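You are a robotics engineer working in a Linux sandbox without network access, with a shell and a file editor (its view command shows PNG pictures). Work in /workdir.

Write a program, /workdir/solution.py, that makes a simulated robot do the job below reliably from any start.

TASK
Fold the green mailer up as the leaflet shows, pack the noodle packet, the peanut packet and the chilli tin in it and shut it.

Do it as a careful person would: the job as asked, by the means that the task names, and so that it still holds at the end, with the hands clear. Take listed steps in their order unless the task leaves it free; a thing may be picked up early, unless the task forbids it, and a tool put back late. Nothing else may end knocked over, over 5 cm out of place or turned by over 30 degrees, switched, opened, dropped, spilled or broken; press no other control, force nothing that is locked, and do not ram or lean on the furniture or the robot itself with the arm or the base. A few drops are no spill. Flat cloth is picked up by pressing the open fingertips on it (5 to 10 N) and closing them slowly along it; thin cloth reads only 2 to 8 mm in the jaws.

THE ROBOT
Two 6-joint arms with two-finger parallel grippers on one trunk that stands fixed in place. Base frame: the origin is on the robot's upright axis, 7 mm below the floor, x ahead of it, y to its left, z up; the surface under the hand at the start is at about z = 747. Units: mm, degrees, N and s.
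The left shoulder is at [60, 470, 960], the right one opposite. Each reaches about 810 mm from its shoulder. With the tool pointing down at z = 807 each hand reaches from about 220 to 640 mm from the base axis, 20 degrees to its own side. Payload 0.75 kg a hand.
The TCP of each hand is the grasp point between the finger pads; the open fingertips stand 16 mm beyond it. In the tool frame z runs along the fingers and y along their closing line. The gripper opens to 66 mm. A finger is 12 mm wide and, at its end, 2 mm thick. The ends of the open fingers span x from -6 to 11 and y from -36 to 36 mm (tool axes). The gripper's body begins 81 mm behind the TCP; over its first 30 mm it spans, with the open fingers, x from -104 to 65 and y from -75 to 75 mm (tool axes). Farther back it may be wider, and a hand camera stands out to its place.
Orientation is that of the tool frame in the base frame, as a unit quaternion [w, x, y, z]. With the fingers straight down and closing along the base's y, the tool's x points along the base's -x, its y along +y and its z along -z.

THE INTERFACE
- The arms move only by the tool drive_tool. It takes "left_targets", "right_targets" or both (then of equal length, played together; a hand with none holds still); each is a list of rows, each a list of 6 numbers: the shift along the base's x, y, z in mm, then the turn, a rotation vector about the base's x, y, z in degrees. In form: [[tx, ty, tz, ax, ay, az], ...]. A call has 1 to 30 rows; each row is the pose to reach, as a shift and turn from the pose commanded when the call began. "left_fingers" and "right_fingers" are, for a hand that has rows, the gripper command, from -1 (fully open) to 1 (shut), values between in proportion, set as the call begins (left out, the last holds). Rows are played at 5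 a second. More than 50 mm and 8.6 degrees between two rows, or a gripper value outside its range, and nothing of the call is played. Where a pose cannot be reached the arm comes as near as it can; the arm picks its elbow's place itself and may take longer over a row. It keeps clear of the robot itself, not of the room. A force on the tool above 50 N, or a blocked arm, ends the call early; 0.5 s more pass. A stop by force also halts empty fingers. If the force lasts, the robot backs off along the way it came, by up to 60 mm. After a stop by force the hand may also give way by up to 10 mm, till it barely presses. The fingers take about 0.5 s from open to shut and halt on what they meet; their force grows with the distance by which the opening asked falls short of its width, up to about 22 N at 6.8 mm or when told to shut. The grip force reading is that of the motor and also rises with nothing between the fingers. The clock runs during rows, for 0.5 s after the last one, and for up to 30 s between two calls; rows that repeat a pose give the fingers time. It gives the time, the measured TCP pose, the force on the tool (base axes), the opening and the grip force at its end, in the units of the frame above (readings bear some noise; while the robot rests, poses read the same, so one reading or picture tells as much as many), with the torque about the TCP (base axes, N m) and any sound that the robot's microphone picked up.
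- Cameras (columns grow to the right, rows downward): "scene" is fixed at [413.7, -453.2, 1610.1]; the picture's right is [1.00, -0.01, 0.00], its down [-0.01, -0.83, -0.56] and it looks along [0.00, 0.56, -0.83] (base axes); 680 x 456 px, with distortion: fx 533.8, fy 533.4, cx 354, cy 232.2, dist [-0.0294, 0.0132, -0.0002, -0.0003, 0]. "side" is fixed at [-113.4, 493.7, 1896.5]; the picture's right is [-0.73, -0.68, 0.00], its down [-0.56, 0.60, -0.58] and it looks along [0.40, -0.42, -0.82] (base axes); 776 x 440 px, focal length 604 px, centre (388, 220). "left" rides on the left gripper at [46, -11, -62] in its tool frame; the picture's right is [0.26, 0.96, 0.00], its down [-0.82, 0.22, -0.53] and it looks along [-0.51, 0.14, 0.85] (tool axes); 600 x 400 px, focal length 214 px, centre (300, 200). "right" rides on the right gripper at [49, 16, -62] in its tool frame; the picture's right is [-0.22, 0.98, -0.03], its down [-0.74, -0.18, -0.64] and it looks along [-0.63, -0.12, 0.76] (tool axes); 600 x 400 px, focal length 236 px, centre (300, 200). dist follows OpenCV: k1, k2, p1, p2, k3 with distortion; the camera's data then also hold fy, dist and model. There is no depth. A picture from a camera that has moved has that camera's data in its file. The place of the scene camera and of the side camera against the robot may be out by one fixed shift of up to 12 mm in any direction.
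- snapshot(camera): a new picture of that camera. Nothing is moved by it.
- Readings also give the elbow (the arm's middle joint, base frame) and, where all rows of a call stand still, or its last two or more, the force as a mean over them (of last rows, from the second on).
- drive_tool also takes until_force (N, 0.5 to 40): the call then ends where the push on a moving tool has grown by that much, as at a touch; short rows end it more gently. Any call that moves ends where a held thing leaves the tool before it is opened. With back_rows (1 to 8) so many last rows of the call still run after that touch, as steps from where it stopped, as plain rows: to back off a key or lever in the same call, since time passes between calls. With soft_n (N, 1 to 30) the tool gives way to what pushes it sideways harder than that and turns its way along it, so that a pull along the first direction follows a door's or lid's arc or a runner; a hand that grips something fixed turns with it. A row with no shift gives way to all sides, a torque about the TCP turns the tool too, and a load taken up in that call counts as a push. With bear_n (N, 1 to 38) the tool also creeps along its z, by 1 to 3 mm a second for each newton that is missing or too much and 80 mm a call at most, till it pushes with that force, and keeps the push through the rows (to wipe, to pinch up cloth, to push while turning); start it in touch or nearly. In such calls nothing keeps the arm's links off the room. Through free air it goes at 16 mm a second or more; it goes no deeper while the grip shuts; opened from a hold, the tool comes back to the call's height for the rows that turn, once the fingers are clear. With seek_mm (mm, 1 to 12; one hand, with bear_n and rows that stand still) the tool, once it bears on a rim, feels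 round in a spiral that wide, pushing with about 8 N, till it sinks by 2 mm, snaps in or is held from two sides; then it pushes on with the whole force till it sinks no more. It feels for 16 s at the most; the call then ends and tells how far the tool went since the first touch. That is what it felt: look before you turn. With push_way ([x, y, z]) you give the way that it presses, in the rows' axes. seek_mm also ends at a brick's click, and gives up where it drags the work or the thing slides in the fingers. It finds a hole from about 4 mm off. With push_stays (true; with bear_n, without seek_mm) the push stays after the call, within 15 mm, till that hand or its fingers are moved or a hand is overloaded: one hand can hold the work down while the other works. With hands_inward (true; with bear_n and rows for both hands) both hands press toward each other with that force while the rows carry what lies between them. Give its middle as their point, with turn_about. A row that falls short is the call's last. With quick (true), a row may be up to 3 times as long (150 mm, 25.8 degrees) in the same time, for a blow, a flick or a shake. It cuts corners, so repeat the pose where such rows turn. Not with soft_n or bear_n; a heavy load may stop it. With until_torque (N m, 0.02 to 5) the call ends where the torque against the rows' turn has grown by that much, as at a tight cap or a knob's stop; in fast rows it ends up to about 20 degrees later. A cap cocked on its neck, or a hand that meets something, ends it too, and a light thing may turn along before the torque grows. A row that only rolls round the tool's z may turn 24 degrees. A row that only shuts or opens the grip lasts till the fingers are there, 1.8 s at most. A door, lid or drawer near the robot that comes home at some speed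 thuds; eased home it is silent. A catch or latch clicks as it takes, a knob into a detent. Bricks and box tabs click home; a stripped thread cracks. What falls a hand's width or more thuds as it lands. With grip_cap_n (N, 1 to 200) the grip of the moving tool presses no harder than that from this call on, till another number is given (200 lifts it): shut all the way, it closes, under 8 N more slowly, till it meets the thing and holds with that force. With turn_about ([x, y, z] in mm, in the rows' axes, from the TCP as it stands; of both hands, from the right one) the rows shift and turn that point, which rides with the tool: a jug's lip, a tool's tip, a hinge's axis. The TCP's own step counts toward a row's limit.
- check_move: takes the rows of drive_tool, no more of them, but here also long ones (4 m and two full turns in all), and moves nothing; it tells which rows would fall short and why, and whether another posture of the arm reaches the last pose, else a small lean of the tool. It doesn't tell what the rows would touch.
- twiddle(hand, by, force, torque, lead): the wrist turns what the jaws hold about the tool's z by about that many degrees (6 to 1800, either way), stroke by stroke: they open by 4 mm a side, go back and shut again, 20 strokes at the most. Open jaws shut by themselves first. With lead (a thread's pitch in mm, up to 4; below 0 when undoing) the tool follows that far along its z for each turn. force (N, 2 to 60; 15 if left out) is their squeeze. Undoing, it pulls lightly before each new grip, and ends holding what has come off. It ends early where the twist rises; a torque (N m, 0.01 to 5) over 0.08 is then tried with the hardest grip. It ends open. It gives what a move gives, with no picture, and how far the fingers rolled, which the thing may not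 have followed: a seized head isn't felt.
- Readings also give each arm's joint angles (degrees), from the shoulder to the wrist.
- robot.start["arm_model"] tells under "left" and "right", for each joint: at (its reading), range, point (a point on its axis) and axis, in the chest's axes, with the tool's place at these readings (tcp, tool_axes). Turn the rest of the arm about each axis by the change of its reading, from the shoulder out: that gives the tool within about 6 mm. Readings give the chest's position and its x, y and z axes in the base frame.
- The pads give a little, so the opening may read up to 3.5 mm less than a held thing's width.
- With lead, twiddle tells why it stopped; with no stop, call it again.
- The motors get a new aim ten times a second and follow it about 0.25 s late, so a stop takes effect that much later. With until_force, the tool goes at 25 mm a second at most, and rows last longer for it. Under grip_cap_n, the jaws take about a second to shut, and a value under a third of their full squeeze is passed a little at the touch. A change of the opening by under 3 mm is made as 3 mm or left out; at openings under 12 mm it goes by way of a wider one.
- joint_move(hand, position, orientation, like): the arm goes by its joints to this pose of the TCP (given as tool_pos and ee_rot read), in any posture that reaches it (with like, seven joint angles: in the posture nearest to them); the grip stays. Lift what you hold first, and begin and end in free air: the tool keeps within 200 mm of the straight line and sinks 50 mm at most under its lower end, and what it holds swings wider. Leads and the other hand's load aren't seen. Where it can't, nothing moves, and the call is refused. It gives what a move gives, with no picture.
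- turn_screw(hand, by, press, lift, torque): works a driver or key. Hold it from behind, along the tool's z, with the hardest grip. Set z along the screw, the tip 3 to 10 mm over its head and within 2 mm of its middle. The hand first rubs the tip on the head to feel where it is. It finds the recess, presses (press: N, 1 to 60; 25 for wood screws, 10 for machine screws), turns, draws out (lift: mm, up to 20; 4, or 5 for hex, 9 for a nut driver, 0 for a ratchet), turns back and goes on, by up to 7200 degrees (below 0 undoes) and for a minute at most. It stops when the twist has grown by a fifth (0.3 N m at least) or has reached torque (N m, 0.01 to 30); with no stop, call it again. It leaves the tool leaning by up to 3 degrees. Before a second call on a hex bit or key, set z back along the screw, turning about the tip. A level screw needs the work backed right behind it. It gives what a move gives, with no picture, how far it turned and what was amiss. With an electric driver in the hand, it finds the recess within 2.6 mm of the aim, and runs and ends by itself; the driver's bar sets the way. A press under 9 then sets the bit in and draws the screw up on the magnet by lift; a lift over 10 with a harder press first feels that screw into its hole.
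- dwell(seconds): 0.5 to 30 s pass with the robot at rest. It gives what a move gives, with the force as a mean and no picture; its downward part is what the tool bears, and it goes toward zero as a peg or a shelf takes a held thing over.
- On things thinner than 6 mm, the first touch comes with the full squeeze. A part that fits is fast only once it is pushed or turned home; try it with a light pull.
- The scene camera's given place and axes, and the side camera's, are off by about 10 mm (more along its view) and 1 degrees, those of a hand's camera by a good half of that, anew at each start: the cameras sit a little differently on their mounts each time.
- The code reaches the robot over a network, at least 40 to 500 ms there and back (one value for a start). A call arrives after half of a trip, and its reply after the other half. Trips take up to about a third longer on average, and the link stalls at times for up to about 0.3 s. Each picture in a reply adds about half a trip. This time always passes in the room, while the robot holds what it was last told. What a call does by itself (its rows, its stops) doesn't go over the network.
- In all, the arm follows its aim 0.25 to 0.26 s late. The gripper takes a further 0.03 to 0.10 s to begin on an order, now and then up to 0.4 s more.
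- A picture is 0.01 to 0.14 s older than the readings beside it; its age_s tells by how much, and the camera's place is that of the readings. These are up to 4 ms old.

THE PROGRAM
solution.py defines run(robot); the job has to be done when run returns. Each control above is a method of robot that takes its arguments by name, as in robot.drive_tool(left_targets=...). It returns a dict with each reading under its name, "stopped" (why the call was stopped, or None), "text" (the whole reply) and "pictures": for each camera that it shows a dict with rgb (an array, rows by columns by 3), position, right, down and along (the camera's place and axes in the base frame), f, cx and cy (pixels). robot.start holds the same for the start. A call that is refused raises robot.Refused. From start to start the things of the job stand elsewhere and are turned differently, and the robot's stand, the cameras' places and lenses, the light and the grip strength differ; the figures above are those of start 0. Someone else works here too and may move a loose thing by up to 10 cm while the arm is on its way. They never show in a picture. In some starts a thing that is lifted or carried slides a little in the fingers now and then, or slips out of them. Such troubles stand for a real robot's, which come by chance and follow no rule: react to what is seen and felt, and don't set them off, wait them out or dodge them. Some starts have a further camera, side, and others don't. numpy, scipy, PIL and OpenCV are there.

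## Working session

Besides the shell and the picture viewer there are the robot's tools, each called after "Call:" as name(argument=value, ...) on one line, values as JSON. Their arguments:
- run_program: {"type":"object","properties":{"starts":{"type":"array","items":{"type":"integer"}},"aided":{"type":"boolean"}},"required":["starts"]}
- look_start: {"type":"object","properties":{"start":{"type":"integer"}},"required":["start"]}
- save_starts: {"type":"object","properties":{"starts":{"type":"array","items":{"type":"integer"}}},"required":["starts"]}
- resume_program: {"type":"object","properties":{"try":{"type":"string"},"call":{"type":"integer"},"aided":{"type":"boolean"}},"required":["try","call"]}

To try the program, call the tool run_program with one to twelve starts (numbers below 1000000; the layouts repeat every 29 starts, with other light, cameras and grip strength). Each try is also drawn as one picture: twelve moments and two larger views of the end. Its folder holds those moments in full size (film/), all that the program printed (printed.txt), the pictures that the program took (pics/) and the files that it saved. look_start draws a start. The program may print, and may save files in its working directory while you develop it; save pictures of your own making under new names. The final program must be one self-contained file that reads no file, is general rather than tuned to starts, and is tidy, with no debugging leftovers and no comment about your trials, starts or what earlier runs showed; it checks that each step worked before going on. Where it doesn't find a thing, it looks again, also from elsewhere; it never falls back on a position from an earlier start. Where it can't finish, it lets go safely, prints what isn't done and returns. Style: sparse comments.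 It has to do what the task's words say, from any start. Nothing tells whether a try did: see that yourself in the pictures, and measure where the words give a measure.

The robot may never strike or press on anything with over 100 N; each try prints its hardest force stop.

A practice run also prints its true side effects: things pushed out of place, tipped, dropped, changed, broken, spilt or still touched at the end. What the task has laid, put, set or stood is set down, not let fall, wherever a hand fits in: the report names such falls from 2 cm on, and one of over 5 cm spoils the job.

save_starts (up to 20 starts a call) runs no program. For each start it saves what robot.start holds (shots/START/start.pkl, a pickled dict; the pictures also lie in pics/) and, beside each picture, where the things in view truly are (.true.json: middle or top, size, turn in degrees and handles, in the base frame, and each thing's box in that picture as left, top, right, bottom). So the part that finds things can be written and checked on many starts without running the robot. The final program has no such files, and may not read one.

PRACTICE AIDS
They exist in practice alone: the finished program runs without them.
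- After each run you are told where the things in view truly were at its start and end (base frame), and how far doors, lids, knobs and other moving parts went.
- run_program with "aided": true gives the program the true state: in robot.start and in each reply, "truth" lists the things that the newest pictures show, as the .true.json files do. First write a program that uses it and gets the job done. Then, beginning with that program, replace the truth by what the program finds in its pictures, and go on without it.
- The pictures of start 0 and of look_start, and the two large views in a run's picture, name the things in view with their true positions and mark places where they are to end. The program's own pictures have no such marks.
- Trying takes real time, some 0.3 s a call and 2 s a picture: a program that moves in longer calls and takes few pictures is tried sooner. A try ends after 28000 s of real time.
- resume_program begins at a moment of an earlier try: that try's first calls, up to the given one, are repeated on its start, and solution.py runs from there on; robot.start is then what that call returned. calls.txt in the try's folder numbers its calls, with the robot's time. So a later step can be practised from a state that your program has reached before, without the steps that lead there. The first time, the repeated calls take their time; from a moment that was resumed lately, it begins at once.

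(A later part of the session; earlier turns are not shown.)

```bash
cd /workdir && cat src/4_moves.py
```

```text
# ---------------------------------------------------------------- hand movements, in the mailer's frame

# Poses, the jaws' opening and force limit, the longest step, the opening below which the card has slipped off,
# and how far the hand may end from its aim.
Move = namedtuple("Move", "poses width cap step least slack", defaults=(None, None, 30, 0, 25))


def crease_moment(angle, rest=0):
    """What a wall resists with; near flat, its ears bear on the side panels too."""
    return 5.07 * np.clip(angle - rest, 0, 0.38 * angle + 9) + 19 * max(0, angle - 140)


def press_down(u, v, R, width):
    return [Move([touch((u, v, 5.5 + up), R) for up in (25, 12, 3, 3, 0)], width)]


def press_rim():
    return [Move([touch((28, 88.5 + up, 69 + up), ori(-90, 72, 0)) for up in (40, 15, 4, 0, 0)], 0)]


def pinch_wall(side):
    s = SIGN[side]
    R = rot(V, -44) @ ori(-90 * s, 0, 90 * s)
    return [Move([touch((-35, 100 * s, 105), R), touch((-35, 90 * s, 85), R), touch((2, 90 * s, 45), R)], 30),
            Move([touch((2, 90 * s, 45), R)] * 4, 0)]


def pinch_lid(side, angle, wing):
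    def jaws(v, inward):
        R = rot(V, 90 - angle)
        return touch(HALF_U * U + R @ [-inward, SIGN[side] * v, 105], R @ ori(-90 * SIGN[side], 72, 0))
    return [Move([jaws(v, k * sin(wing)) for v, k in ((165, 30), (165, 30), (110, 30), (70, 0))], 44 + 40 * sin(wing)),
            Move([jaws(70, 0)] * 5, 0, 12, least=0.8)]


def pinch_wing(angle):
    def jaws(d, angle=angle + 3):
        return touch((187, -82 - d * cos(angle), d * sin(angle)), ori(90, 54, -90))
    return [Move([jaws(85), jaws(85), jaws(45), jaws(26, 36)], 22, step=12), Move([jaws(26, 36)] * 5, 0, least=0.8)]


def release(side, grip):
    out = grip.p - 62 * grip.R[:, 2]
    return Move([touch(p, grip.R) for p in (grip.p, grip.p, out + 8 * Z, out + 25 * Z + 30 * SIGN[side] * V)], 28)


def free_edge(name, u, v, roll):
    """Poses with the outer fingertip against the cut edge of a panel, by the panel's angle."""
    _, pivot, way, _ = PANELS[name]

    def edge(angle, inward=0, down=0, out=2, up=0, tilt=7):
        point = pivot + rot(np.cross(way, Z), angle) @ ((u, v, 0) - pivot) + out * way + up * Z
        return touch(point, ori(atan2(-way[1], -way[0]), tilt, roll), 33 * np.sign(roll), -inward * way - down * Z)
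    return edge


def prise(edge, force, lift, width, least):
    """Sets a fingertip on the table, closes it softly against the edge and lifts that by friction."""
    loosen = [Move([edge(0, 3, down) for down in (3, 2, 1, 1, 3, 6, 13, 22, 22, 22, 22, 22, 13, 5, 3, 2, 1)]
                   + [edge(angle, 3) for angle in (0, 1, 2, 3, 3)], 22, 2),
              Move([edge(3, out=4)] * 3 + [edge(0, 0, down, 4) for down in (0, 1, 3)], 66)]
    return [
        Move([edge(0, out=4, up=up) for up in (40, 15, 8, 2.5)] + [edge(0, 0, down, 4) for down in (1, 3)], 66),
        *(loosen if force < 6 else []),
        Move([edge(0, 3, down) for down in (3, 2, 1, 1, 3, 6, 6)], 22, 2, least=30),
        Move([edge(0, force, down) for down in (4, 3, 2, 1)] + [edge(a, force) for a in (0, 1, 2, 4)] + lift,
             width, force - 1, least=least)]


def fork(angle, r, v, rest=None, force=(0, 0, 0), up=0):
    """The lower finger lies under the lid or the back wall, r from the wall's crease."""
    wall = rot(-V, angle)
    point = HALF_U * U + wall @ [r, v, up - np.interp(angle, (0, 8, 85, 150), (0.3, 8, 4, 7))]
    R = ori(*(np.interp(angle, (10, 85, 115, 135, 155), k)
              for k in ((82, 95, 97, 98, 99), (60, 68, 68, 62, 48), (-90, -15, 12, 17, 20))))
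    if rest is not None:
        force = wall[:, 2] * crease_moment(angle, rest) / r
    return touch(point, R, -33, force)


def prise_wing(force):
    edge = free_edge("right wing", 183, -136.1, -90)
    lift = [edge(a, np.interp(a, (15, 33), (force, force - 3)), up=min(0.6 * a, 12)) for a in (*range(6, 34, 3), 33, 33, 33)]
    return prise(edge, force, lift, 33, 0) + [Move([edge(28, up=6), edge(20, out=12, up=10), edge(20, out=12, up=50)], 66)]


def fork_lid(now, top):
    """Swings lid and back wall up; while they lie flat, the way under them leads through the prised-up wing."""
    def on_arc(angle, rest):
        return fork(angle, *(np.interp(angle, (0, 90, 135), k) for k in ((90, 80, 57), (-76, -68, -54))), rest)

    if now < 8:
        entry = [Move([fork(0, 100, -175, up=25), fork(0, 100, -150, up=10)], 66, step=12),
                 Move([fork(0, 97, -120, up=7), fork(0, 90, -76, up=5)], step=5)]
    else:
        entry = [Move([fork(now - 4, 86, -170, up=max(0, 20 - now)), fork(now - 4, 86, -73, up=max(0, 15 - now))], 66, step=20)]
    rest = 0.6 * (top - 16)
    return entry + [
        Move([on_arc(a, now) for a in [*np.arange(now + 6, top - 14, 6.5), *np.repeat((top - 12, top - 5, top), (3, 3, 14))]]),
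        Move([on_arc(a, rest) for a in np.linspace(top - 8, rest - 5, 9)] + [fork(rest - 5, 82, -170)])]


def raise_front(now, force, top=152):
    edge = free_edge("front", -119.4, 30, 90)

    def rim(angle):
        R = ori(0, np.interp(angle, (36, 60, 78), (17.4, 19, 16)), 90)
        depth = np.interp(angle, (36, 50, 60, 70), (0, 1, 6, 13))
        return touch(rot(V, angle) @ [-WALL, 30, -1.6] - HALF_U * U + depth * R[:, 2], R, 31, 5 * U)

    def face(angle, share=1.0, up=0, r=45):
        wall, R = rot(V, angle), ori(0, np.interp(angle, (75, 140), (16, 24)), 90)
        return touch(wall @ [-r, 30, -2] - HALF_U * U + up * Z, R, 17, wall[:, 2] * share * crease_moment(angle) / r)

    lift = [edge(a, force, tilt=7 + 0.4 * max(0, a - 10)) for a in (6, 8, 10, 12, 15, 18, 21, 24, 28, 32, 36)]
    if now < 20:
        now, entry = 66, prise(edge, force, lift, 22, 26) + [Move([rim(a) for a in np.linspace(40, 64, 6)], slack=7.5)]
    else:
        entry = [Move([face(now - 16, 0, up, np.interp(now, (20, 70), (72, 45))) for up in (50, 50, 0)], 34)]
    return entry + [
        Move([face(a) for a in [*np.arange(now + 8, top - 3, 6.5)] + [top] * 24], 34),
        Move([face(a, a / 80 - 1) for a in np.linspace(top - 6, 80, 9)] + [face(76, 0), face(76, 0, 50)])]


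def fold_ear(side, end, wall, now, top=124):
    """Sweeps an ear inward; `end` is 1 at the back wall and -1 at the front wall."""
    s = SIGN[side]

    def ear(angle):
        inward, lean = 38 * sin(angle) - 5 * cos(angle), min(wall, 77) + np.interp(angle, (20, 110), (0, 6))
        azimuth, roll = (np.interp(angle, (30, 100), k) for k in (((92, 68), (-8, 0)) if end > 0 else ((94, 90), (8, 12))))
        return touch((end * (HALF_U + 14 * cos(lean) - inward * sin(lean)), s * (90 + 38 * cos(angle) + 5 * sin(angle)),
                      max(9, 14 * sin(lean) + inward * cos(lean))), ori(-s * azimuth, 47, s * roll))

    def beside(pose):
        return touch((pose.p[0], 165 * s, pose.p[2] + 10), pose.R)

    now = min(now, -24 if end > 0 else -30)
    first = ear(now - 15)
    behind = touch(first.p + 14 * end * U, first.R)
    near = beside(behind) if end > 0 else touch(behind.p + 70 * Z, first.R)
    return [Move([near, behind, first], 0, step=22),
            Move([ear(a) for a in [*np.arange(now, top, 10)] + [top] * 12]),
            Move([ear(a) for a in range(top - 15, 40, -15)] + [beside(ear(45))])]


def nip_ear(side, end, wall, _):
    """Pinches an ear flat against its wall, so that it comes to rest square, and sets that wall upright."""
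    def jaws(v, inward, angle=np.clip(wall, 72, 88)):
        R = rot(V, (90 - angle) * end)
        return touch(end * HALF_U * U + R @ [-end * inward, SIGN[side] * v, 45], R @ ori(-90 * SIGN[side], 72, 0))
    return [Move([jaws(150, 6), jaws(74, 6)], 40, step=15),
            Move([jaws(74, k) for k in (5, 4, 3, 2, 2, 2, 2, 2)] + [jaws(74, 2, 90)] * 4, 0, 14, least=2.5),
            Move([jaws(74, 5, 86), jaws(74, 9, 84), jaws(150, 9, 84)], 48)]


def pinch_ear(back):
    """Pinches the end of the right back ear and pulls it down, which draws its wall almost upright."""
    def jaws(z):
        return touch((9, -90, z), side_hand("right", -2, 28))

    high = jaws(5 + np.clip((85 - back) / 1.1, 0, 10))
    return [Move([jaws(85), jaws(25), high], 36), Move([high] * 6 + [jaws(5)] * 2, 0, least=0.8)]


def side_hand(side, tilt, lean):
    return rot(V, -lean) @ ori(-90 * SIGN[side], tilt, 90 * SIGN[side])


def tip_up(side, grip):
    """Poses in which a hand that pinches its side of the mailer tips the other side off the table."""
    edge = SIGN[side] * HALF_V * V
    return [touch(edge + R @ (grip.p - edge), R @ grip.R, 0, -14 * Z) for R in rot(-SIGN[side] * U, np.linspace(0, 21, 7))]


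def inner_wall(outer, bend, r, out):
    """(v, z) of a point outside the inner wall, which is bent by `bend` against the outer one."""
    return sum(length * np.array([cos(a), sin(a)]) for length, a in (
        (HALF_V, 0), (WALL, outer), (6.9, outer + bend / 2), (r, outer + bend), (out, outer + bend - 90)))


def roll_over(side, bends, lean, r=42, down=0):
    """One finger backs the outer wall while the other leads the inner wall round."""
    poses = []
    for bend in bends + bends[-1:] * 2:
        v, z = inner_wall(90, bend, r, 1.6)
        width, tilt = min(66, np.hypot(94.9 - v, z + r - WALL)), min(52, atan2(z + r - WALL, 94.9 - v))
        poses.append(touch((0, SIGN[side] * v, z), side_hand(side, tilt, lean), -SIGN[side] * width / 2, -down * Z))
    return Move(poses, width, step=12)


def behind_side(side, width, *stages):
    return Move([touch(np.r_[0, inner_wall(outer, bend, r, 2.5) * [SIGN[side], 1]], side_hand(side, tilt, 15),
                       -SIGN[side] * width / 2) for outer, bend, r, tilt in stages], width, step=15)


def under_side(side):
    return [behind_side(side, 0, (35, 0, 125, 35), (14, 0, 90, 48)), behind_side(side, 0, (18, 0, 48, 50))]


def raise_side(side):
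    return [behind_side(side, 30, (28, 8, 42, 50), (55, 14, 42, 52)),
            behind_side(side, 66, (65, 16, 42, 52), (80, 20, 42, 52), (90, 25, 42, 52)), roll_over(side, [45, 65, 80], 15)]


def raise_bent_side(side):
    last = roll_over(side, [65, 80], 15)
    p, R, _ = last.poses[0]
    return [Move([touch(p + (0, SIGN[side] * v, z), R) for v, z in ((85, 30), (85, 30), (60, 0))], 66, step=15), last]


def astride(side, down=0, tilt=-2, z=27):
    return touch((-3, 90.5 * SIGN[side], z), side_hand(side, tilt, 24), 0, -down * Z)


def finish_roll(side):
    return [roll_over(side, [100], 20), roll_over(side, [115], 26),
            *[roll_over(side, [bend], 27, 41, 2) for bend in (135, 150, 163)]]


def squeeze_side(side):
    """Pinches the rolled wall with a rocking motion that lifts its foot over the floor."""
    return [Move([astride(side, 0, -7, 20)] * 2, 23), Move([astride(side, 0, tilt, 20) for tilt in (-7, -7, -7, -5, -3, 0, 0, 0)], 0)]


def seat_tabs(side, grip=None, down=10):
    """Rocks the pinching fingers out and in again, so that the inner one draws the tabs down."""
    return [Move([astride(side, down, tilt, 20) for tilt in tilts], 0, cap)
            for tilts, cap in (((0, 0, 0, 4, 8, 8), grip), ((8, 8, 4, 0, -4, -7, -7, -7), None))]


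def press_top(side):
    over = astride(side, z=86)
    return [Move([astride(side)] * 3 + [over], 26), Move([over] * 3, 0),
            Move([astride(side, z=70)] + [astride(side, down, z=66) for down in (0, 4, 8, 12, 16, 16, 16, 8, 0)] + [over], step=8),
            Move([over] * 3, 26)]


def regrip(side):
    return [Move([astride(side)] * 3, 26, step=15), Move([astride(side)] * 4, 0)]


def poised(grasp):
    """Where a hand waits before a grasp, with the thing in its camera's sight."""
    return grasp.p + turned(grasp.R, [22, 0, -80])


def pick_up(grasp, width):
    first, near, above = (touch(p, grasp.R) for p in (poised(grasp), grasp.p + 22 * Z, grasp.p + 75 * Z))
    return [Move([first, near], width + 14), Move([grasp], step=6),
            Move([grasp] * 8, 0, 5, least=width - 14), Move([above], step=15, least=width - 14)]


def set_down(place, width=44):
    above = touch(np.r_[place.p[:2] - 25 * place.R[:2, 2], 118], place.R)
    return [Move([above], least=20), Move([above, place], step=10, least=20), Move([place] * 3, width + 10), Move([above], step=20)]


def flatten_wing():
    """Bends the prised-up wing back, out of the way of the side wall."""
    def jaws(angle, d=25):
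        return touch((HALF_U + 6 - d * sin(angle), -82 - d * cos(angle), 129), ori(90 - angle, 75, 0))
    return [Move([jaws(5, 95), jaws(5, 95), jaws(5)], 60, step=20), Move([jaws(5)] * 4, 0, least=0.8),
            Move([jaws(a) for a in (-20, -32, -32, -32, -8)]), Move([jaws(-8), jaws(-8), jaws(-8, 95)], 44)]


def nip_wing(side, lid):
    """Sweeps a wing inward, which draws the lid forward a little, and pinches it flat against the lid."""
    s = SIGN[side]

    def jaws(v, inward, z=129, azimuth=0, force=(0, 0, 0)):
        return touch((HALF_U + 2.2 - inward, s * v, z), ori(-s * (90 + azimuth), 75, 0), 0, force)

    def wing(angle, share=1):
        inward = 39 * sin(angle) - 5 * cos(angle) + np.interp(angle, (0, 30, 60, 100), (0, 15, 13, 2)) + 50 * sin(lid)
        force = share * crease_moment(max(angle, 0)) / 70 * np.array([-cos(angle), -s * sin(angle), 0])
        return jaws(82 + 39 * cos(angle) + 5 * sin(angle), inward, 114, np.interp(angle, (0, 50), (12, 0)), force)

    return [Move([jaws(165, -25, 122, 12)] * 2 + [wing(a) for a in (-25, *range(-10, 121, 10), 125, 125, 125)], 0, step=15),
            Move([wing(100, 0.3), wing(70, 0), jaws(130, 34), jaws(130, 10)], step=15),
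            Move([jaws(130, 10)] * 2 + [jaws(55, 10)], 40, step=12),
            Move([jaws(55, k) for k in (8, 6, 4, 2, 2, 2, 2, 2, 2, 2)], 0),
            Move([jaws(55, 6), jaws(55, 12), jaws(140, 12)], 44)]


def on_tuck(lid, tuck, point):
    """A point given from the tuck's crease (outward, left, toward its end), and the tuck's axes."""
    R = rot(-V, lid + tuck)
    return [HALF_U, 0, WALL] + rot(-V, lid) @ Z * LID + R @ point, R


def fold_tuck(lid, now, top=116):
    """Pinches the tuck from the side, sets the lid upright by it and bends it forward."""
    def jaws(angle, v=-52, d=40, lid=None):
        point, R = on_tuck(min(4, angle / 10) - 1 if lid is None else lid, angle, [0, v, d])
        return touch(point, R @ ori(90, 72, -180))

    rest, upright = 0.61 * (top - 15), [*np.arange(lid, -8 - 0.55 * lid, -6), -10] if lid > 8 else []
    return [Move([jaws(now, -130, 45, lid), jaws(now, lid=lid)], 40),
            Move([jaws(now, lid=k) for k in (lid, lid, lid, lid, *upright)], 0, least=0.8),
            Move([jaws(a) for a in [*np.arange(now, top, 7)] + [top] * 4 + [*np.arange(top - 7, rest, -7)]]),
            Move([jaws(rest), jaws(rest), jaws(rest, -150, 60)], 30)]


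def shut_lid(lid, tuck):
    """The front finger holds the tuck bent in while the rear one swings the lid down."""
    def front(lid, angle, gap=0, width=58):
        return touch(on_tuck(lid, angle, [1.6 + gap, 0, 40])[0], rot(V, 16) @ ori(90, 18, 0), width / 2)

    def rear(lid, tilt=None, down=0):
        R = rot(-V, lid - 28 if tilt is None else tilt) @ ori(90, np.interp(lid, (12, 50), (18, 0)), 0)
        return touch([HALF_U, 0, WALL] + rot(-V, lid) @ [1.6, 0, 75], R, -21, -down * Z)

    return [Move([front(lid, tuck, 35), front(lid, tuck, 15)], 58, slack=9),
            Move([front(*k) for k in ((lid, tuck), (5 + lid / 2, 76), (10, 92), (12, 105), (12, 114))], step=10, slack=13),
            Move([front(12, 115, width=42)] * 3, 42),
            Move([rear(a) for a in (20, 30, 40, 50, 58, 68)], step=10),
            Move([rear(70, 25), rear(76, 10), rear(84, 0)], step=8),
            *press_lid()[1:]]


def press_lid():
    def above(up, down=0):
        return touch((-18, 0, WALL + CARD / 2 + up), ori(90, 0, 0), -21, -down * Z)
    return [Move([above(110), above(10)], 42, step=10), Move([above(0, down) for down in (0, 4, 8, 12, 12, 12)], step=6)]


class Hold(namedtuple("Hold", "side moves force")):
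    """The hand that holds the mailer, the moves that take it there, and how hard it presses down."""

    def task(self, mailer):
        return self.side, self.moves(mailer)


HOLD_BASE = Hold("left", lambda m: press_down(-19, 70, ori(-77, 50, 0), 60), 27)
HOLD_WING = Hold("left", lambda m: press_down(160, 105, ori(-55, 56, 0), 36), 27)
HOLD_WING_ROOT = Hold("left", lambda m: press_down(124, 100, ori(-62, 56, 0), 60), 27)
HOLD_FLAT_EAR = Hold("left", lambda m: press_down(81, 104, ori(-62, 54, 0), 60), 27)
HOLD_ASIDE = Hold("left", lambda m: press_down(-20, 146, ori(-86, 40, 0), 62), 27)
HOLD_OUTER = Hold("left", lambda m: press_down(18, 114, ori(-86, 40, 0), 40), 27)
HOLD_EAR = Hold("right", lambda m: pinch_ear(m.rise()), 22)
HOLD_LEFT = Hold("left", lambda m: pinch_wall("left"), 17)
HOLD_RIGHT = Hold("right", lambda m: pinch_wall("right"), 17)
HOLD_RIM = Hold("left", lambda m: press_rim(), 12)

# The tin and the peanuts go side by side on the floor, and the noodles across both.
GOODS = [TIN, PEANUTS, NOODLES]
BERTHS = {TIN.name: touch((5, -38, 15), rot(U, -14) @ ori(0, 24, 180)), PEANUTS.name: touch((6, 27, 12), ori(0, 24, 180)),
          NOODLES.name: touch((4, -4, 33), rot(V, -16) @ ori(-90, 16, 0))}


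class Fold(namedtuple("Fold", "name side moves hold expected enough spares effects", defaults=((), ()))):
    """A crease, the hand and moves that fold it, the other hand's hold, and the angles it should and must keep.

    It may have spare holds, and leave other creases at known angles.
    """

    def tasks(self, mailer):
        return [(self.side, self.moves(mailer)), self.hold.task(mailer)]


def prising_force(mailer):
    return (5, 8, 8)[mailer.misses % 3]


# The nearer the hold lies to the line of the prising push, the less the blank turns away from it.
PRISE = Fold("right wing", "right", lambda m: prise_wing(prising_force(m)), HOLD_WING, 28, 15,
             spares=(HOLD_WING_ROOT, HOLD_FLAT_EAR, HOLD_BASE))
WALLS = [Fold("back", "right", lambda m: fork_lid(m["back"], 90), HOLD_BASE, 44, 34),
         Fold("back", "right", lambda m: fork_lid(m["back"], 155), HOLD_ASIDE, 80, 70),
         Fold("front", "right", lambda m: raise_front(m["front"], prising_force(m)), HOLD_OUTER, 88, 79,
              effects=[("left front ear", -24), ("right front ear", -24)])]
EARS = [Fold(f"{side} {wall} ear", side, lambda m, f=moves, s=side, w=wall, e=end: f(s, e, m[w], m[f"{s} {w} ear"]), hold, *angles)
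        for side, hold in (("right", HOLD_OUTER), ("left", HOLD_EAR))
        for moves, *angles in ((fold_ear, 66, 45), (nip_ear, 90, 78)) for wall, end in (("back", 1), ("front", -1))]
FLAT_WING = Fold("right wing", "right", lambda m: flatten_wing(), HOLD_LEFT, -8, 6)
FLAPS = [Fold("left wing", "left", lambda m: nip_wing("left", m["lid"]), HOLD_RIGHT, 90, 65),
         Fold("tuck", "right", lambda m: fold_tuck(m["lid"], m["tuck"]), HOLD_LEFT, 59, 40, effects=[("lid", 0)]),
         Fold("right wing", "right", lambda m: nip_wing("right", m["lid"]), HOLD_LEFT, 90, 65)]
```

```bash
cd /workdir && cat src/6_job.py
```

```text
# ---------------------------------------------------------------- the job

ROOM = 14


def apart(a, b):
    return norm((a - b) * [1, 1, 0, 2.5])


def placed(points, places):
    return points @ rot(Z, -places[..., 3]) + places[..., None, :3]


def sketches(tasks):
    """For each hand and its moves: the hand, a few poses and the jaws' opening."""
    return [(side, key_poses(moves), 54 if moves[0].width is None else moves[0].width) for side, moves in tasks]


class Job(Cell):
    """One hand always holds the mailer while the other folds."""

    holder = None
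    force = 0
    push = np.zeros(6)
    keep_clear = []

    def act(self, side, move):
        """Plays one move, while a hand that presses the blank down leans against its push."""
        arm, other = self.arms[side], self.arms[OTHER[side]]
        poses, hold = [arm.aim()], other.aim()
        for pose in move.poses:
            pose = self.mailer.to_base(pose)
            poses += between(poses[-1], pose, min(move.step, 12 / max(0.1, unit(poses[-1].p - pose.p)[2])), 7)
        paths = {side: arm.follow(poses[1:])}
        if self.holder == other.side and other.width > 25:
            shares = [(-0.5 * pose.push[:3] * [1, 1, 0], pose.p - hold.p) for pose in poses[1:]]
            paths[other.side] = [(other.q_aim, self.push + np.r_[f, np.cross(lever, f) * Z]) for f, lever in shares]
        self.play(paths, {} if move.width is None else {side: move.width}, move.cap)
        if arm.width < move.least:
            raise Stuck("the fingers lost their hold")
        if norm(arm.pose().p - poses[-1].p) > move.slack:
            raise Stuck(f"the {side} hand was held off its way")

    def give_way(self, side, points, sizes=0):
        """Parks an idle arm that is near the points."""
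        middles, radii = self.arms[side].balls(self.arms[side].q)
        if self.holder != side and (np.min(norm(points[..., None, :] - middles) - radii, -1) - sizes).min() < 12:
            self.park(side)

    def approach(self, side, moves, later=()):
        """Goes to where the moves begin, with the wrist in the posture that suits them and what comes later."""
        arm = self.arms[side]
        (_, room), (q, ahead) = (arm.ease(*self.mailer.to_base(key_poses(k))[:2]) for k in (moves, [*moves, *later]))
        q = q[np.argmax(np.minimum(room, 12) + np.minimum(ahead, 22) / 2 - norm(q[:, 0] - arm.q) / 100)]
        self.give_way(OTHER[side], *arm.balls(q))
        self.travel(side, q[0])

    def perform(self, side, moves, later=()):
        self.approach(side, moves, later)
        if not self.holder or not self.arms[self.holder].push.any():
            self.renew_hold()
            self.look()
        self.play_all(side, moves)

    def renew_hold(self):
        if self.holder:
            self.bear(self.holder, self.force)
            self.push = self.arms[self.holder].push

    def grip(self, side):
        """Where a hand is on the mailer, turned as it was told to."""
        return self.mailer.from_base(Pose(self.arms[side].pose().p, self.arms[side].aim().R))

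    def shift(self, side, ways, width=None, down=0):
        """Moves a hand from where it is, without turning it."""
        p, R, _ = self.grip(side)
        self.act(side, Move([touch(p + way, R, 0, -k * Z) for way, k in zip(ways, np.resize(down, len(ways)))], width))

    def bear(self, side, force):
        """Presses a hand down in stages and short of the force stop, which counts the joints' friction in."""
        arm, now = self.arms[side], -self.arms[side].push[2]
        goal = min(force * 0.8 ** arm.overloads, now + 15, max(10, now + 39 - arm.felt))
        self.shift(side, np.zeros((4, 3)), down=np.linspace(now, goal, 5)[1:])
        if now + 15 == goal < force:
            self.bear(side, force)

    def let_go(self, side):
        self.bear(side, 0)
        self.arms[side].overloads = 0
        if self.arms[side].pinches():
            self.act(side, release(side, self.grip(side)))
        else:
            self.shift(side, [16 * (Z - self.grip(side).R[:, 2])])
        if self.holder == side:
            self.holder = None

    def hold(self, side, moves, force):
        """Takes hold of the mailer, and only then frees the other hand."""
        def miss():
            return norm((self.grip(side).p - moves[-1].poses[-1].p) * [1, 1, 2])

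        if moves and (self.holder != side or miss() > 10):
            if self.holder == side:
                self.let_go(side)
            self.perform(side, moves, [Move(tip_up(side, moves[-1].poses[-1]))] * (moves[-1].width == 0))
        elif self.holder == side and self.force == force:
            return
        self.bear(side, force)
        if self.holder == OTHER[side]:
            self.let_go(self.holder)
        self.holder, self.force, self.push = side, force, self.arms[side].push
        self.look()
        if moves and miss() > (14 if force > 1 else 25):
            raise Stuck(f"the {side} hand has no good hold")

    def strain(self, places, side, keys, width):
        """By place of the mailer, how much a hand lacks of room to its limits, to things and to the table's edge."""
        arm = self.arms[side]
        wrists = [arm.wrist()] if norm(keys.p - self.grip(side).p).min() < 20 else [0, 1]
        q, room = arm.ease(placed(keys.p, places), rot(Z, places[..., 3:]) @ keys.R)
        middles, radii = arm.balls(q[0], width)
        distances = [block.distance(middles) for block in self.blocks.values()]
        distances.append(PLATFORM.distance(arm.balls(q[0] - arm.offset, width)[0]))  # as the robot itself reckons
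        gaps = [room.take(wrists, 0).max(0)] + [(distance - radii).min((-1, -2)) for distance in distances]
        over = np.where(middles[..., 2] < self.mailer["z"] + 10, self.overhang(middles), 0).max((-1, -2))
        return np.sum(np.clip([*(ROOM - np.array(gaps)), over], 0, None) ** 4, 0)

    def card_edges(self, places):
        return placed(self.mailer.local().cloud()[-len(EDGE_POINT) // 2::2], places)

    def card_gap(self, places):
        edges, board = self.card_edges(places), self.blocks["board"]
        return np.min([block.distance(edges) for block in (*self.blocks.values(), board._replace(half=board.half + 25 * Z))], (0, -1))

    def hardship(self, places, tasks):
        lacks = [self.overhang(placed(PANELS["base"].outline, places)).max(-1), 2 * (9 - self.card_gap(places))]
        lacks += [2 * (74 - norm(self.card_edges(places)[..., :2] - p).min(-1)) for p in self.keep_clear]
        return np.sqrt(np.sum(np.clip(lacks, 0, None) ** 4, 0) + sum(self.strain(places, *task) for task in tasks)) / 10

    def least_hardship(self, tasks):
        return self.hardship(self.best_place(tasks), tasks)

    def way(self, places, bulges, count):
        """Places along bent ways from where the mailer is."""
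        now, share = self.mailer.state[:4], np.linspace(0, 1, count)[:, None]
        return now + share * (places - now)[..., None, :] + 4 * share * (1 - share) * bulges[..., None, :]

    def toil(self, places, bulges):
        """What the ways cost the hand that carries the mailer, and what they cost in shoving things aside."""
        now, (p, R, _), way = self.mailer.state[:4], self.grip(self.holder), self.way(places, bulges, 11)
        points = (placed(p[None], way[..., ::2, :])[..., 0, :] - now[:3]) @ rot(Z, now[3])
        strain = self.strain(now, self.holder, Pose(points, rot(Z, way[..., ::2, 3] - now[3]) @ R), 9)
        shove = (min(5, self.card_gap(now)) - self.card_gap(way[..., 1:-1, :]).min(-1)).clip(0)
        return np.array([np.sqrt(strain) / 25 + apart(bulges, 0) / 100, shove + (shove / 4) ** 4])

    def detour(self, place):
        return breed(lambda bulges: self.toil(place, bulges).sum(0), np.zeros(4), [50, 50, 0, 18], self.rng)

    def best_place(self, tasks, later=()):
        """The place for the mailer that leaves the hands most room and that it can be taken to."""
        now, straight, spread = self.mailer.state[:4], np.zeros(4), [80, 80, 0, 30]

        def cost(places, weights=(1, 0)):
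            total = self.hardship(places, tasks) + apart(places, now) / 150
            if self.pinched():
                p, R, _ = self.grip(self.holder)
                total += np.sqrt(self.strain(places, self.holder, Pose(np.array([p, p - 45 * R[:, 2]]), np.array([R, R])), 9)) / 25
                total += weights @ self.toil(places, straight)
            return total + sum(np.minimum(self.strain(places, *task) ** 0.25, 30) for task in later) / 6

        place = breed(cost, now, spread, self.rng)
        if self.pinched() and self.toil(place, straight)[1] > 5 < self.toil(place, self.detour(place))[1]:
            return breed(lambda places: cost(places, (1, 1)), now, spread, self.rng)
        return place

    def pushes(self):
        """Ways of a fingertip against the free edges that lie on the table, and where they take the mailer."""
        local = self.mailer.local()
        (R, t), card = local.frames(), local.cloud()
        points, tree = turned(R[EDGE_PANEL], EDGE_POINT) + t[EDGE_PANEL], cKDTree(card * [1, 1, 0.3])
        free = (points[:, 2] < 1) & (tree.query(points + 16 * EDGE_OUT)[0] > 14)
        for along in (-16, 16):
            free &= tree.query(points + along * EDGE_ALONG - 3 * EDGE_OUT)[0] < 6.5
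        points, inward = points[free][::2], -EDGE_OUT[free][::2]
        middle = card.mean(0) * [1, 1, 0]
        spin = np.cross(points - middle, inward) / np.mean(norm(card[card[:, 2] < 1] - middle) ** 2)
        pace = 4 / norm(inward + np.cross(spin, points - middle))[:, None]
        places = [np.tile(self.mailer.state[:4], (len(points), 1))]
        for _ in range(30):
            shift = turned(rot(Z, places[-1][:, 3]), inward - np.cross(spin, middle))
            places.append(places[-1] + np.c_[shift, np.degrees(spin[:, 2])] * pace)
        return points, inward, np.stack(places, 1)

    def nudge(self, place):
        """Pushes the mailer toward a place with the shut fingertips; False if no push brings it nearer."""
        points, inward, places = self.pushes()
        gaps = self.card_gap(places)
        cost = apart(places, place) + 3 * np.maximum.accumulate((np.minimum(gaps[:, :1], 6) - gaps).clip(0), 1)
        gauges = {side: self.gauge(side) for side in SIGN}
        for i, k in zip(*np.unravel_index(np.argsort(cost, None), cost.shape)):
            if cost[i, k] > cost[i, 0] * 0.95 - 1:
                return False
            stage, gap, up = np.array([(0, 15, 70), (0, 15, 0), *[(n, 4, 0) for n in (*range(0, k, 4), k, k)],
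                                       (k, 15, 3), (k, 15, 70)]).T
            turns = rot(Z, places[i, stage, 3])
            way = turned(turns, points[i] - np.outer(gap, inward[i]) + np.outer(up, Z)) + places[i, stage, :3]
            for side in sorted(SIGN, key=lambda s: -SIGN[s] * (points[i, 1] - 60)):
                outward = atan2(*(way[0] - self.arms[side].chain.shoulder)[1::-1]) - self.mailer["yaw"]
                R = np.array([turns @ ori(outward, *angles) for angles in product((0, -20, 20, 36, -36), (0, 90, -90))])
                q, room = self.arms[side].ease(way, R)
                for wrist, n in np.argwhere(room > 6):
                    if any(map(self.arms[side].digs, q[wrist, n, 1:], unit(np.diff(way[1:-3], axis=0)))):
                        continue
                    gap = gauges[side](q[wrist, n], 0)[1]
                    if gap[:3, :, 2].min() > 10 and gap[..., 3].min() > ROOM and gap[..., 4:].min() > 4 and self.overhang(way).max() < 0:
                        if gap[..., 1].min() < 100 or self.arms[OTHER[side]].pose().p[2] < place[2] + 150:
                            self.park(OTHER[side])
                        self.travel(side, q[wrist, n, 0])
                        forces = (1.5 * turns @ inward[i] - 3.5 * Z) * (up == 0)[:, None]
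                        poses = [self.mailer.from_base(touch(*pose, 0, f)) for *pose, f in zip(way, R[n], forces)]
                        with suppress(Stuck):
                            self.act(side, Move(poses[:1] * 3 + poses, 0, step=18))
                            self.mailer.state[:4] = places[i, k]
                            return True
                        self.shift(side, [60 * Z])
                        self.look()
                        return False

    def carry(self, place, sides):
        """Slides the mailer to a place by the wall that a hand pinches; the other hand may ride along."""
        now, bulge = self.mailer.state[:4], self.detour(place)
        way = np.array([now, *self.way(place, bulge, int(apart(place, now) / 14 + apart(bulge, 0) / 7) + 2) + [0, 0, 4, 0], place])
        grips = {side: touch(*self.grip(side)[:2], 0, -Z) for side in sides}
        paths = {side: self.arms[side].follow([Mailer(k).to_base(grip) for k in way]) for side, grip in grips.items()}
        if len(sides) == 1:
            self.give_way(OTHER[self.holder], placed(self.mailer.local().cloud(), way))
            self.give_way(OTHER[self.holder], *self.arms[self.holder].balls(np.array(paths[self.holder])[:, 0]))
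        self.play(paths)
        self.mailer.state[:4] = place
        self.renew_hold()

    def pinched(self):
        return self.holder and self.arms[self.holder].pinches()

    def handles(self):
        """The hands and moves by which the mailer can be pinched as it is now."""
        mailer, lean = self.mailer, self.mailer["back"] + 0.4 * self.mailer["lid"]
        if mailer["back"] < 8 and mailer["right wing"] > 14:
            yield "right", pinch_wing(mailer["right wing"])
        for side in ("right", "left"):
            if mailer["back"] > 34 and mailer["lid"] < 20:
                yield side, pinch_wall(side) if mailer[side + " top"] > 70 else pinch_lid(side, lean, mailer[side + " wing"])

    def make_room(self, *tasks, later=(), both=False):
        """Moves the mailer to where the hands can do the tasks, and if possible the later ones too."""
        tasks, later, now = sketches(tasks), sketches(later), self.mailer.state[:4]
        if self.hardship(now, tasks) < 4:
            return
        for side, moves in self.handles():
            if not self.pinched() and self.strain(now, side, key_poses(moves), 44) < 12 ** 4:
                if self.hardship(now, tasks) < self.least_hardship(tasks) + 3:
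                    return
                self.hold(side, moves, 1)
        place = self.best_place(tasks, later)
        for count in range(0, 12, 3 if self.pinched() else 1):
            if self.hardship(now, tasks) < self.hardship(place, tasks) + 3 + count or apart(now, place) < 5 + count:
                return
            if self.pinched():
                self.carry(place, SIGN if both else [self.holder])
            else:
                if self.holder:
                    self.let_go(self.holder)
                if not self.nudge(place):
                    return
            self.look()

    def back_off(self, side):
        """Frees a hand after a mishap, and renews the other's hold."""
        width = self.arms[side].width
        with suppress(Stuck):
            self.shift(side, [0 * Z, -45 * self.grip(side).R[:, 2] + 10 * Z], width + 30 if width > 0.5 else None)
        if self.holder == side:
            self.holder = None
        with suppress(Stuck):
            self.renew_hold()

    def clear_hands(self):
        for side in sorted(SIGN, key=lambda s: s == self.holder):
            with suppress(Stuck):
                if self.arms[side].pose().p[2] < self.mailer["z"] + 150:
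                    self.let_go(side)
            with suppress(Stuck):
                self.park(side)

    def review(self, side, *creases):
        """Looks at the creases with one hand drawn back or, if that is not enough, with both out of the way."""
        try:
            self.step_back(side)
            self.look(*creases)
        except Stuck:
            self.clear_hands()
            self.step_back(OTHER[side])
            self.look(*creases)

    def crease(self, fold, later=()):
        """Repeats a fold till its crease stays folded."""
        def strain(hold):
            return max(self.strain(mailer.state[:4], *sketches([hold.task(mailer)])[0]), (ROOM - 4) ** 4)

        mailer, (name, side, moves, hold, expected, enough, spares, effects) = self.mailer, fold
        for attempt in range(9):
            mailer.misses, most = attempt, max(mailer[name], expected) + 8
            try:
                if self.holder != hold.side and hold.moves(mailer)[-1].width == 0:
                    self.make_room(hold.task(mailer))
                    self.hold(*hold.task(mailer), hold.force)
                for _ in range(2 if spares else 1):
                    self.make_room((side, moves(mailer)), hold.task(mailer), later=later)
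                    hold = min([fold.hold, *spares], key=strain)
                self.hold(*hold.task(mailer), hold.force)
                self.perform(side, moves(mailer))
                for key, angle in [(name, expected), *effects]:
                    mailer[key] = angle
            except Stuck as mishap:
                print(f"folding the {name}: {mishap}")
                self.back_off(side)
            self.review(side, name)
            mailer[name] = min(mailer[name], most)
            if (mailer[name] - enough) * np.sign(expected - enough) >= -0.04 * min(attempt, 4) * enough:
                return
        raise Stuck(f"the {name} does not stay folded")

    def creases(self, folds, ahead=()):
        for i, fold in enumerate(folds):
            mailer, later = Mailer(self.mailer.state), []
            for before, coming in zip([*folds, *ahead][i:i + 3], [*folds, *ahead][i + 1:]):
                mailer[before.name] = before.expected
                later += coming.tasks(mailer)
            self.crease(fold, later)

    def play_all(self, side, moves):
        for move in moves:
            self.act(side, move)

    def scoop(self, side, later):
        """Gets a finger under a flat side while the holding hand tips the mailer."""
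        beside, under = under_side(side)
        self.perform(side, [beside], later)
        tipped = tip_up(self.holder, self.grip(self.holder))
        self.act(self.holder, Move(tipped))
        try:
            self.act(side, under)
        finally:
            self.act(self.holder, Move(tipped[::-1]))
            self.renew_hold()
        self.mailer[side + " outer"] = 28
        self.look(side + " outer")
        if self.mailer[side + " outer"] < 12:
            raise Stuck("the side does not lie on the finger")

    def roll_side(self, side):
        """Rolls a side wall over the ears and pinches it shut."""
        mailer, other = self.mailer, OTHER[side]
        bent = mailer[side + " top"] + mailer[side + " inner"] > 50
        lift = raise_bent_side(side) if bent else under_side(side) + raise_side(side)
        finish = finish_roll(side) + seat_tabs(side)
        if side == "left" and (self.holder != other or self.grip(other).p[0] < 5.5 or abs(mailer.rise() - 85.5) > 4):
            if self.holder == other:
                self.let_go(other)
            mailer["back"] = 81
            self.look()
        if side == "left" or self.holder != other:
            hold = HOLD_EAR if side == "left" else HOLD_LEFT
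            self.hold(*hold.task(mailer), hold.force)
        tipping = (other, [Move(tip_up(other, self.grip(other)), 9)])
        ahead = finish
        if self.least_hardship(sketches([(side, lift + finish), tipping])) > 10:
            # The mailer can come nearer to this arm only once the side is off the table.
            ahead = [Move([Pose(pose.p + 90 * SIGN[side] * V, pose.R) for pose in move.poses]) for move in finish]
        self.make_room((side, lift + ahead), tipping)
        if bent:
            self.perform(side, lift, ahead)
        else:
            self.scoop(side, lift + ahead)
            self.play_all(side, raise_side(side))
        mailer.fold(side, {"outer": 90, "top": 67, "inner": 12, "back ear": 90, "front ear": 90})
        self.make_room((side, finish), (other, [Move([self.grip(other)], 9)]), both=True)
        self.play_all(side, finish_roll(side))
        for _ in range(7):
            if self.arms[side].width > 10:
                self.play_all(side, squeeze_side(side))
        if self.arms[side].width > 12:
            raise Stuck("the wall does not close")
        mailer.fold(side, {"top": 81, "inner": 99})
        mailer["back"] = mailer["front"] = 86 if side == "left" else 89

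    def seat(self, side):
        for grip, down in ((None, 10), (None, 16), (14, 18), (14, 20), (10, 20), (10, 22), (8, 22), (8, 22)):
            if self.clicks < 2:
                self.play_all(side, seat_tabs(side, grip, down))
        self.bear(side, 0)
        self.shift(side, [0 * Z] * 2, 26)
        self.look()
        self.play_all(side, press_top(side))
        if self.clicks < 2:
            raise Stuck("the tabs did not click")
        self.play_all(side, regrip(side))

    def lock(self, side):
        self.clicks = 0
        for _ in range(4):
            try:
                if side == FLAT_WING.side and FLAT_WING.enough < self.mailer[FLAT_WING.name] < 40:
                    self.crease(FLAT_WING)
                self.roll_side(side)
                self.seat(side)
                self.hold(side, None, 12)
            except Stuck as mishap:
                print(f"locking the {side} side: {mishap}")
                self.back_off(side)
            if self.clicks >= 2:
                return
            self.mailer.fold(side, {part: 0.61 * max(0, self.mailer[f"{side} {part}"] - 15) for part in ("outer", "top", "inner")})
            self.clear_hands()
            self.review(side, side + " outer", side + " top", side + " inner", side + " wing")
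        raise Stuck(f"the {side} side does not lock")

    def best_grasp(self, good, block):
        """The grasp with room for arm and fingers that leans most nearly as the hand will in the mailer."""
        arm, gauge, berth = self.arms["left"], self.gauge("left"), BERTHS[good.name]
        ease, last = np.array([9, 20, 7, 9, 2.5]), arm.postures(*self.mailer.to_base(berth)[:2])

        def grasp(turn, lean, tilt, along, across):
            frame = block.R @ rot(Z, turn)
            offset = np.stack([along, across, np.abs(tilt) / 6 - 2], -1)
            return Pose(block.middle + turned(frame, offset), frame @ rot(X, tilt) @ ori(0, lean, 0))

        def cost(x):
            p, R, _ = pose = grasp(*x.T)
            q, room = arm.ease(np.stack([p, p + 75 * Z, poised(pose)], 1), np.stack([R] * 3, 1))
            lack = np.c_[10 - room.max(0), 6 - gauge(q[0], 2 * block.half[1] + 14)[1][..., 1:].min((1, 2))]
            off = np.c_[((x[:, 0] + 90) % 180 - 90) * (good is not TIN), x[:, 1:] - level[1:]]
            swing = norm(q[room.argmax(0), range(len(x)), :1] - last).min(1)
            return norm(lack.clip(0) / 2.5) ** 2 + norm(off / ease) ** 2 + swing / 150

        level = np.array([0, -np.degrees(np.arcsin(berth.R[2, 0])), 0, 0, 0])
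        spread = np.r_[60, ease[1:]] if good is TIN else ease
        found = np.array([breed(cost, level + [turn, 0, 0, 0, 0], spread, self.rng) for turn in (0, 180)])
        return grasp(*found[cost(found).argmin()])

    def fetch(self, good):
        """Takes a good, after a last look from just above it, and sets it down in the mailer."""
        arm, planned = self.arms["left"], self.blocks.pop(good.name)
        grasp, width = self.best_grasp(good, planned), 2 * planned.half[1]
        self.approach("left", pick_up(self.mailer.from_base(grasp), width))
        self.spot(self.view("left"), good, planned.middle, norm(planned.half) + 16, 0.42)
        seen = self.blocks.pop(good.name, None)
        if not seen or norm(seen.middle - planned.middle) > 14 or abs(seen.R[:, 0] @ planned.R[:, 1]) > sin(9):
            raise Stuck("it is no longer where it was")
        grasp = Pose(grasp.p + seen.middle - planned.middle, grasp.R)
        self.play_all("left", pick_up(self.mailer.from_base(grasp), width))
        held, arm.carried = arm.width, np.array([(TIP[0] + k * (planned.half[0] - 20), 0, TIP[2], 26) for k in (-1, 1)])
        try:
            self.perform("left", set_down(BERTHS[good.name], held))
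        except Stuck:
            if abs(arm.width - held) < 4:
                put_back = set_down(self.mailer.from_base(grasp), held)
                self.approach("left", put_back)
                self.play_all("left", put_back)
            raise
        finally:
            arm.carried = arm.carried[:0]

    def stow(self, goods):
        """Gets the first of the goods into the mailer, also after it was moved or has slipped."""
        good = goods[0]
        for attempt in range(6):
            self.shift("left", [0 * Z], 66)
            self.seek([good], goods)
            self.look()
            if attempt and self.mailer.holds(self.blocks[good.name].middle):
                return self.blocks.pop(good.name)
            try:
                return self.fetch(good)
            except Stuck as mishap:
                print(f"packing the {good.name}: {mishap}")
                self.shift("left", [0 * Z, 0 * Z, 60 * Z], max(self.arms["left"].width + 10, 30))
        raise Stuck(f"the {good.name} does not get into the mailer")

    def pack(self):
        self.keep_clear = [self.blocks[good.name].middle[:2] for good in GOODS]
        with suppress(Stuck):
            self.make_room(*[("left", set_down(berth)) for berth in BERTHS.values()], HOLD_RIGHT.task(self.mailer))
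        self.keep_clear = []
        self.let_go("right")
        self.park("right")
        for k in range(len(GOODS)):
            self.stow(GOODS[k:])

    def tucked_in(self):
        lid, tuck = self.mailer["lid"], self.mailer["tuck"]
        return lid > 72 or self.mailer.local().holds(on_tuck(lid, tuck, [-6, 0, 45])[0])

    def shut(self):
        """Shuts the lid till it is felt to be level with the rim and seen to stay down."""
        mailer = self.mailer
        for _ in range(4):
            level = False
            for _ in range(2):
                if not self.tucked_in() and (mailer["lid"] > 13 or mailer["tuck"] < 45):
                    self.crease(FLAPS[1]._replace(hold=HOLD_RIM if mailer["lid"] > 20 else HOLD_LEFT))
            try:
                self.make_room(("right", shut_lid(0, 59)), HOLD_RIM.task(mailer))
                self.hold(*HOLD_RIM.task(mailer), HOLD_RIM.force)
                self.perform("right", press_lid() if self.tucked_in() else shut_lid(mailer["lid"], mailer["tuck"]))
                level = abs(self.grip("right").p[2] - WALL) < 7
                mailer["lid"] = mailer["tuck"] = 90
                self.let_go("left")
                self.shift("right", [10 * Z, 100 * Z])
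            except Stuck as mishap:
                print(f"shutting the lid: {mishap}")
                self.back_off("right")
            self.review("right", "lid", "tuck")
            if level and mailer["lid"] > 72:
                return
        raise Stuck("the lid does not stay shut")

    def steps(self):
        return [("finding the things", self.calibrate),
                ("raising the back wall", lambda: self.creases([PRISE, *WALLS[:2]], WALLS[2:] + EARS)),
                ("raising the front wall", lambda: self.creases(WALLS[2:], EARS)),
                ("folding the ears in", lambda: self.creases(EARS)),
                ("locking the left side", lambda: self.lock("left")),
                ("locking the right side", lambda: self.lock("right")),
                ("packing the goods", self.pack),
                ("folding the lid's flaps", lambda: self.creases(FLAPS)),
                ("shutting the lid", self.shut)]


def run(robot):
    job = Job(robot)
    steps = job.steps()
    try:
        while steps:
            steps[0][1]()
            steps.pop(0)
    except Stuck as reason:
        print(f"Stopped: {reason}. Not done: {', '.join(name for name, _ in steps)}.")
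    if job.mailer:
        job.clear_hands()
```

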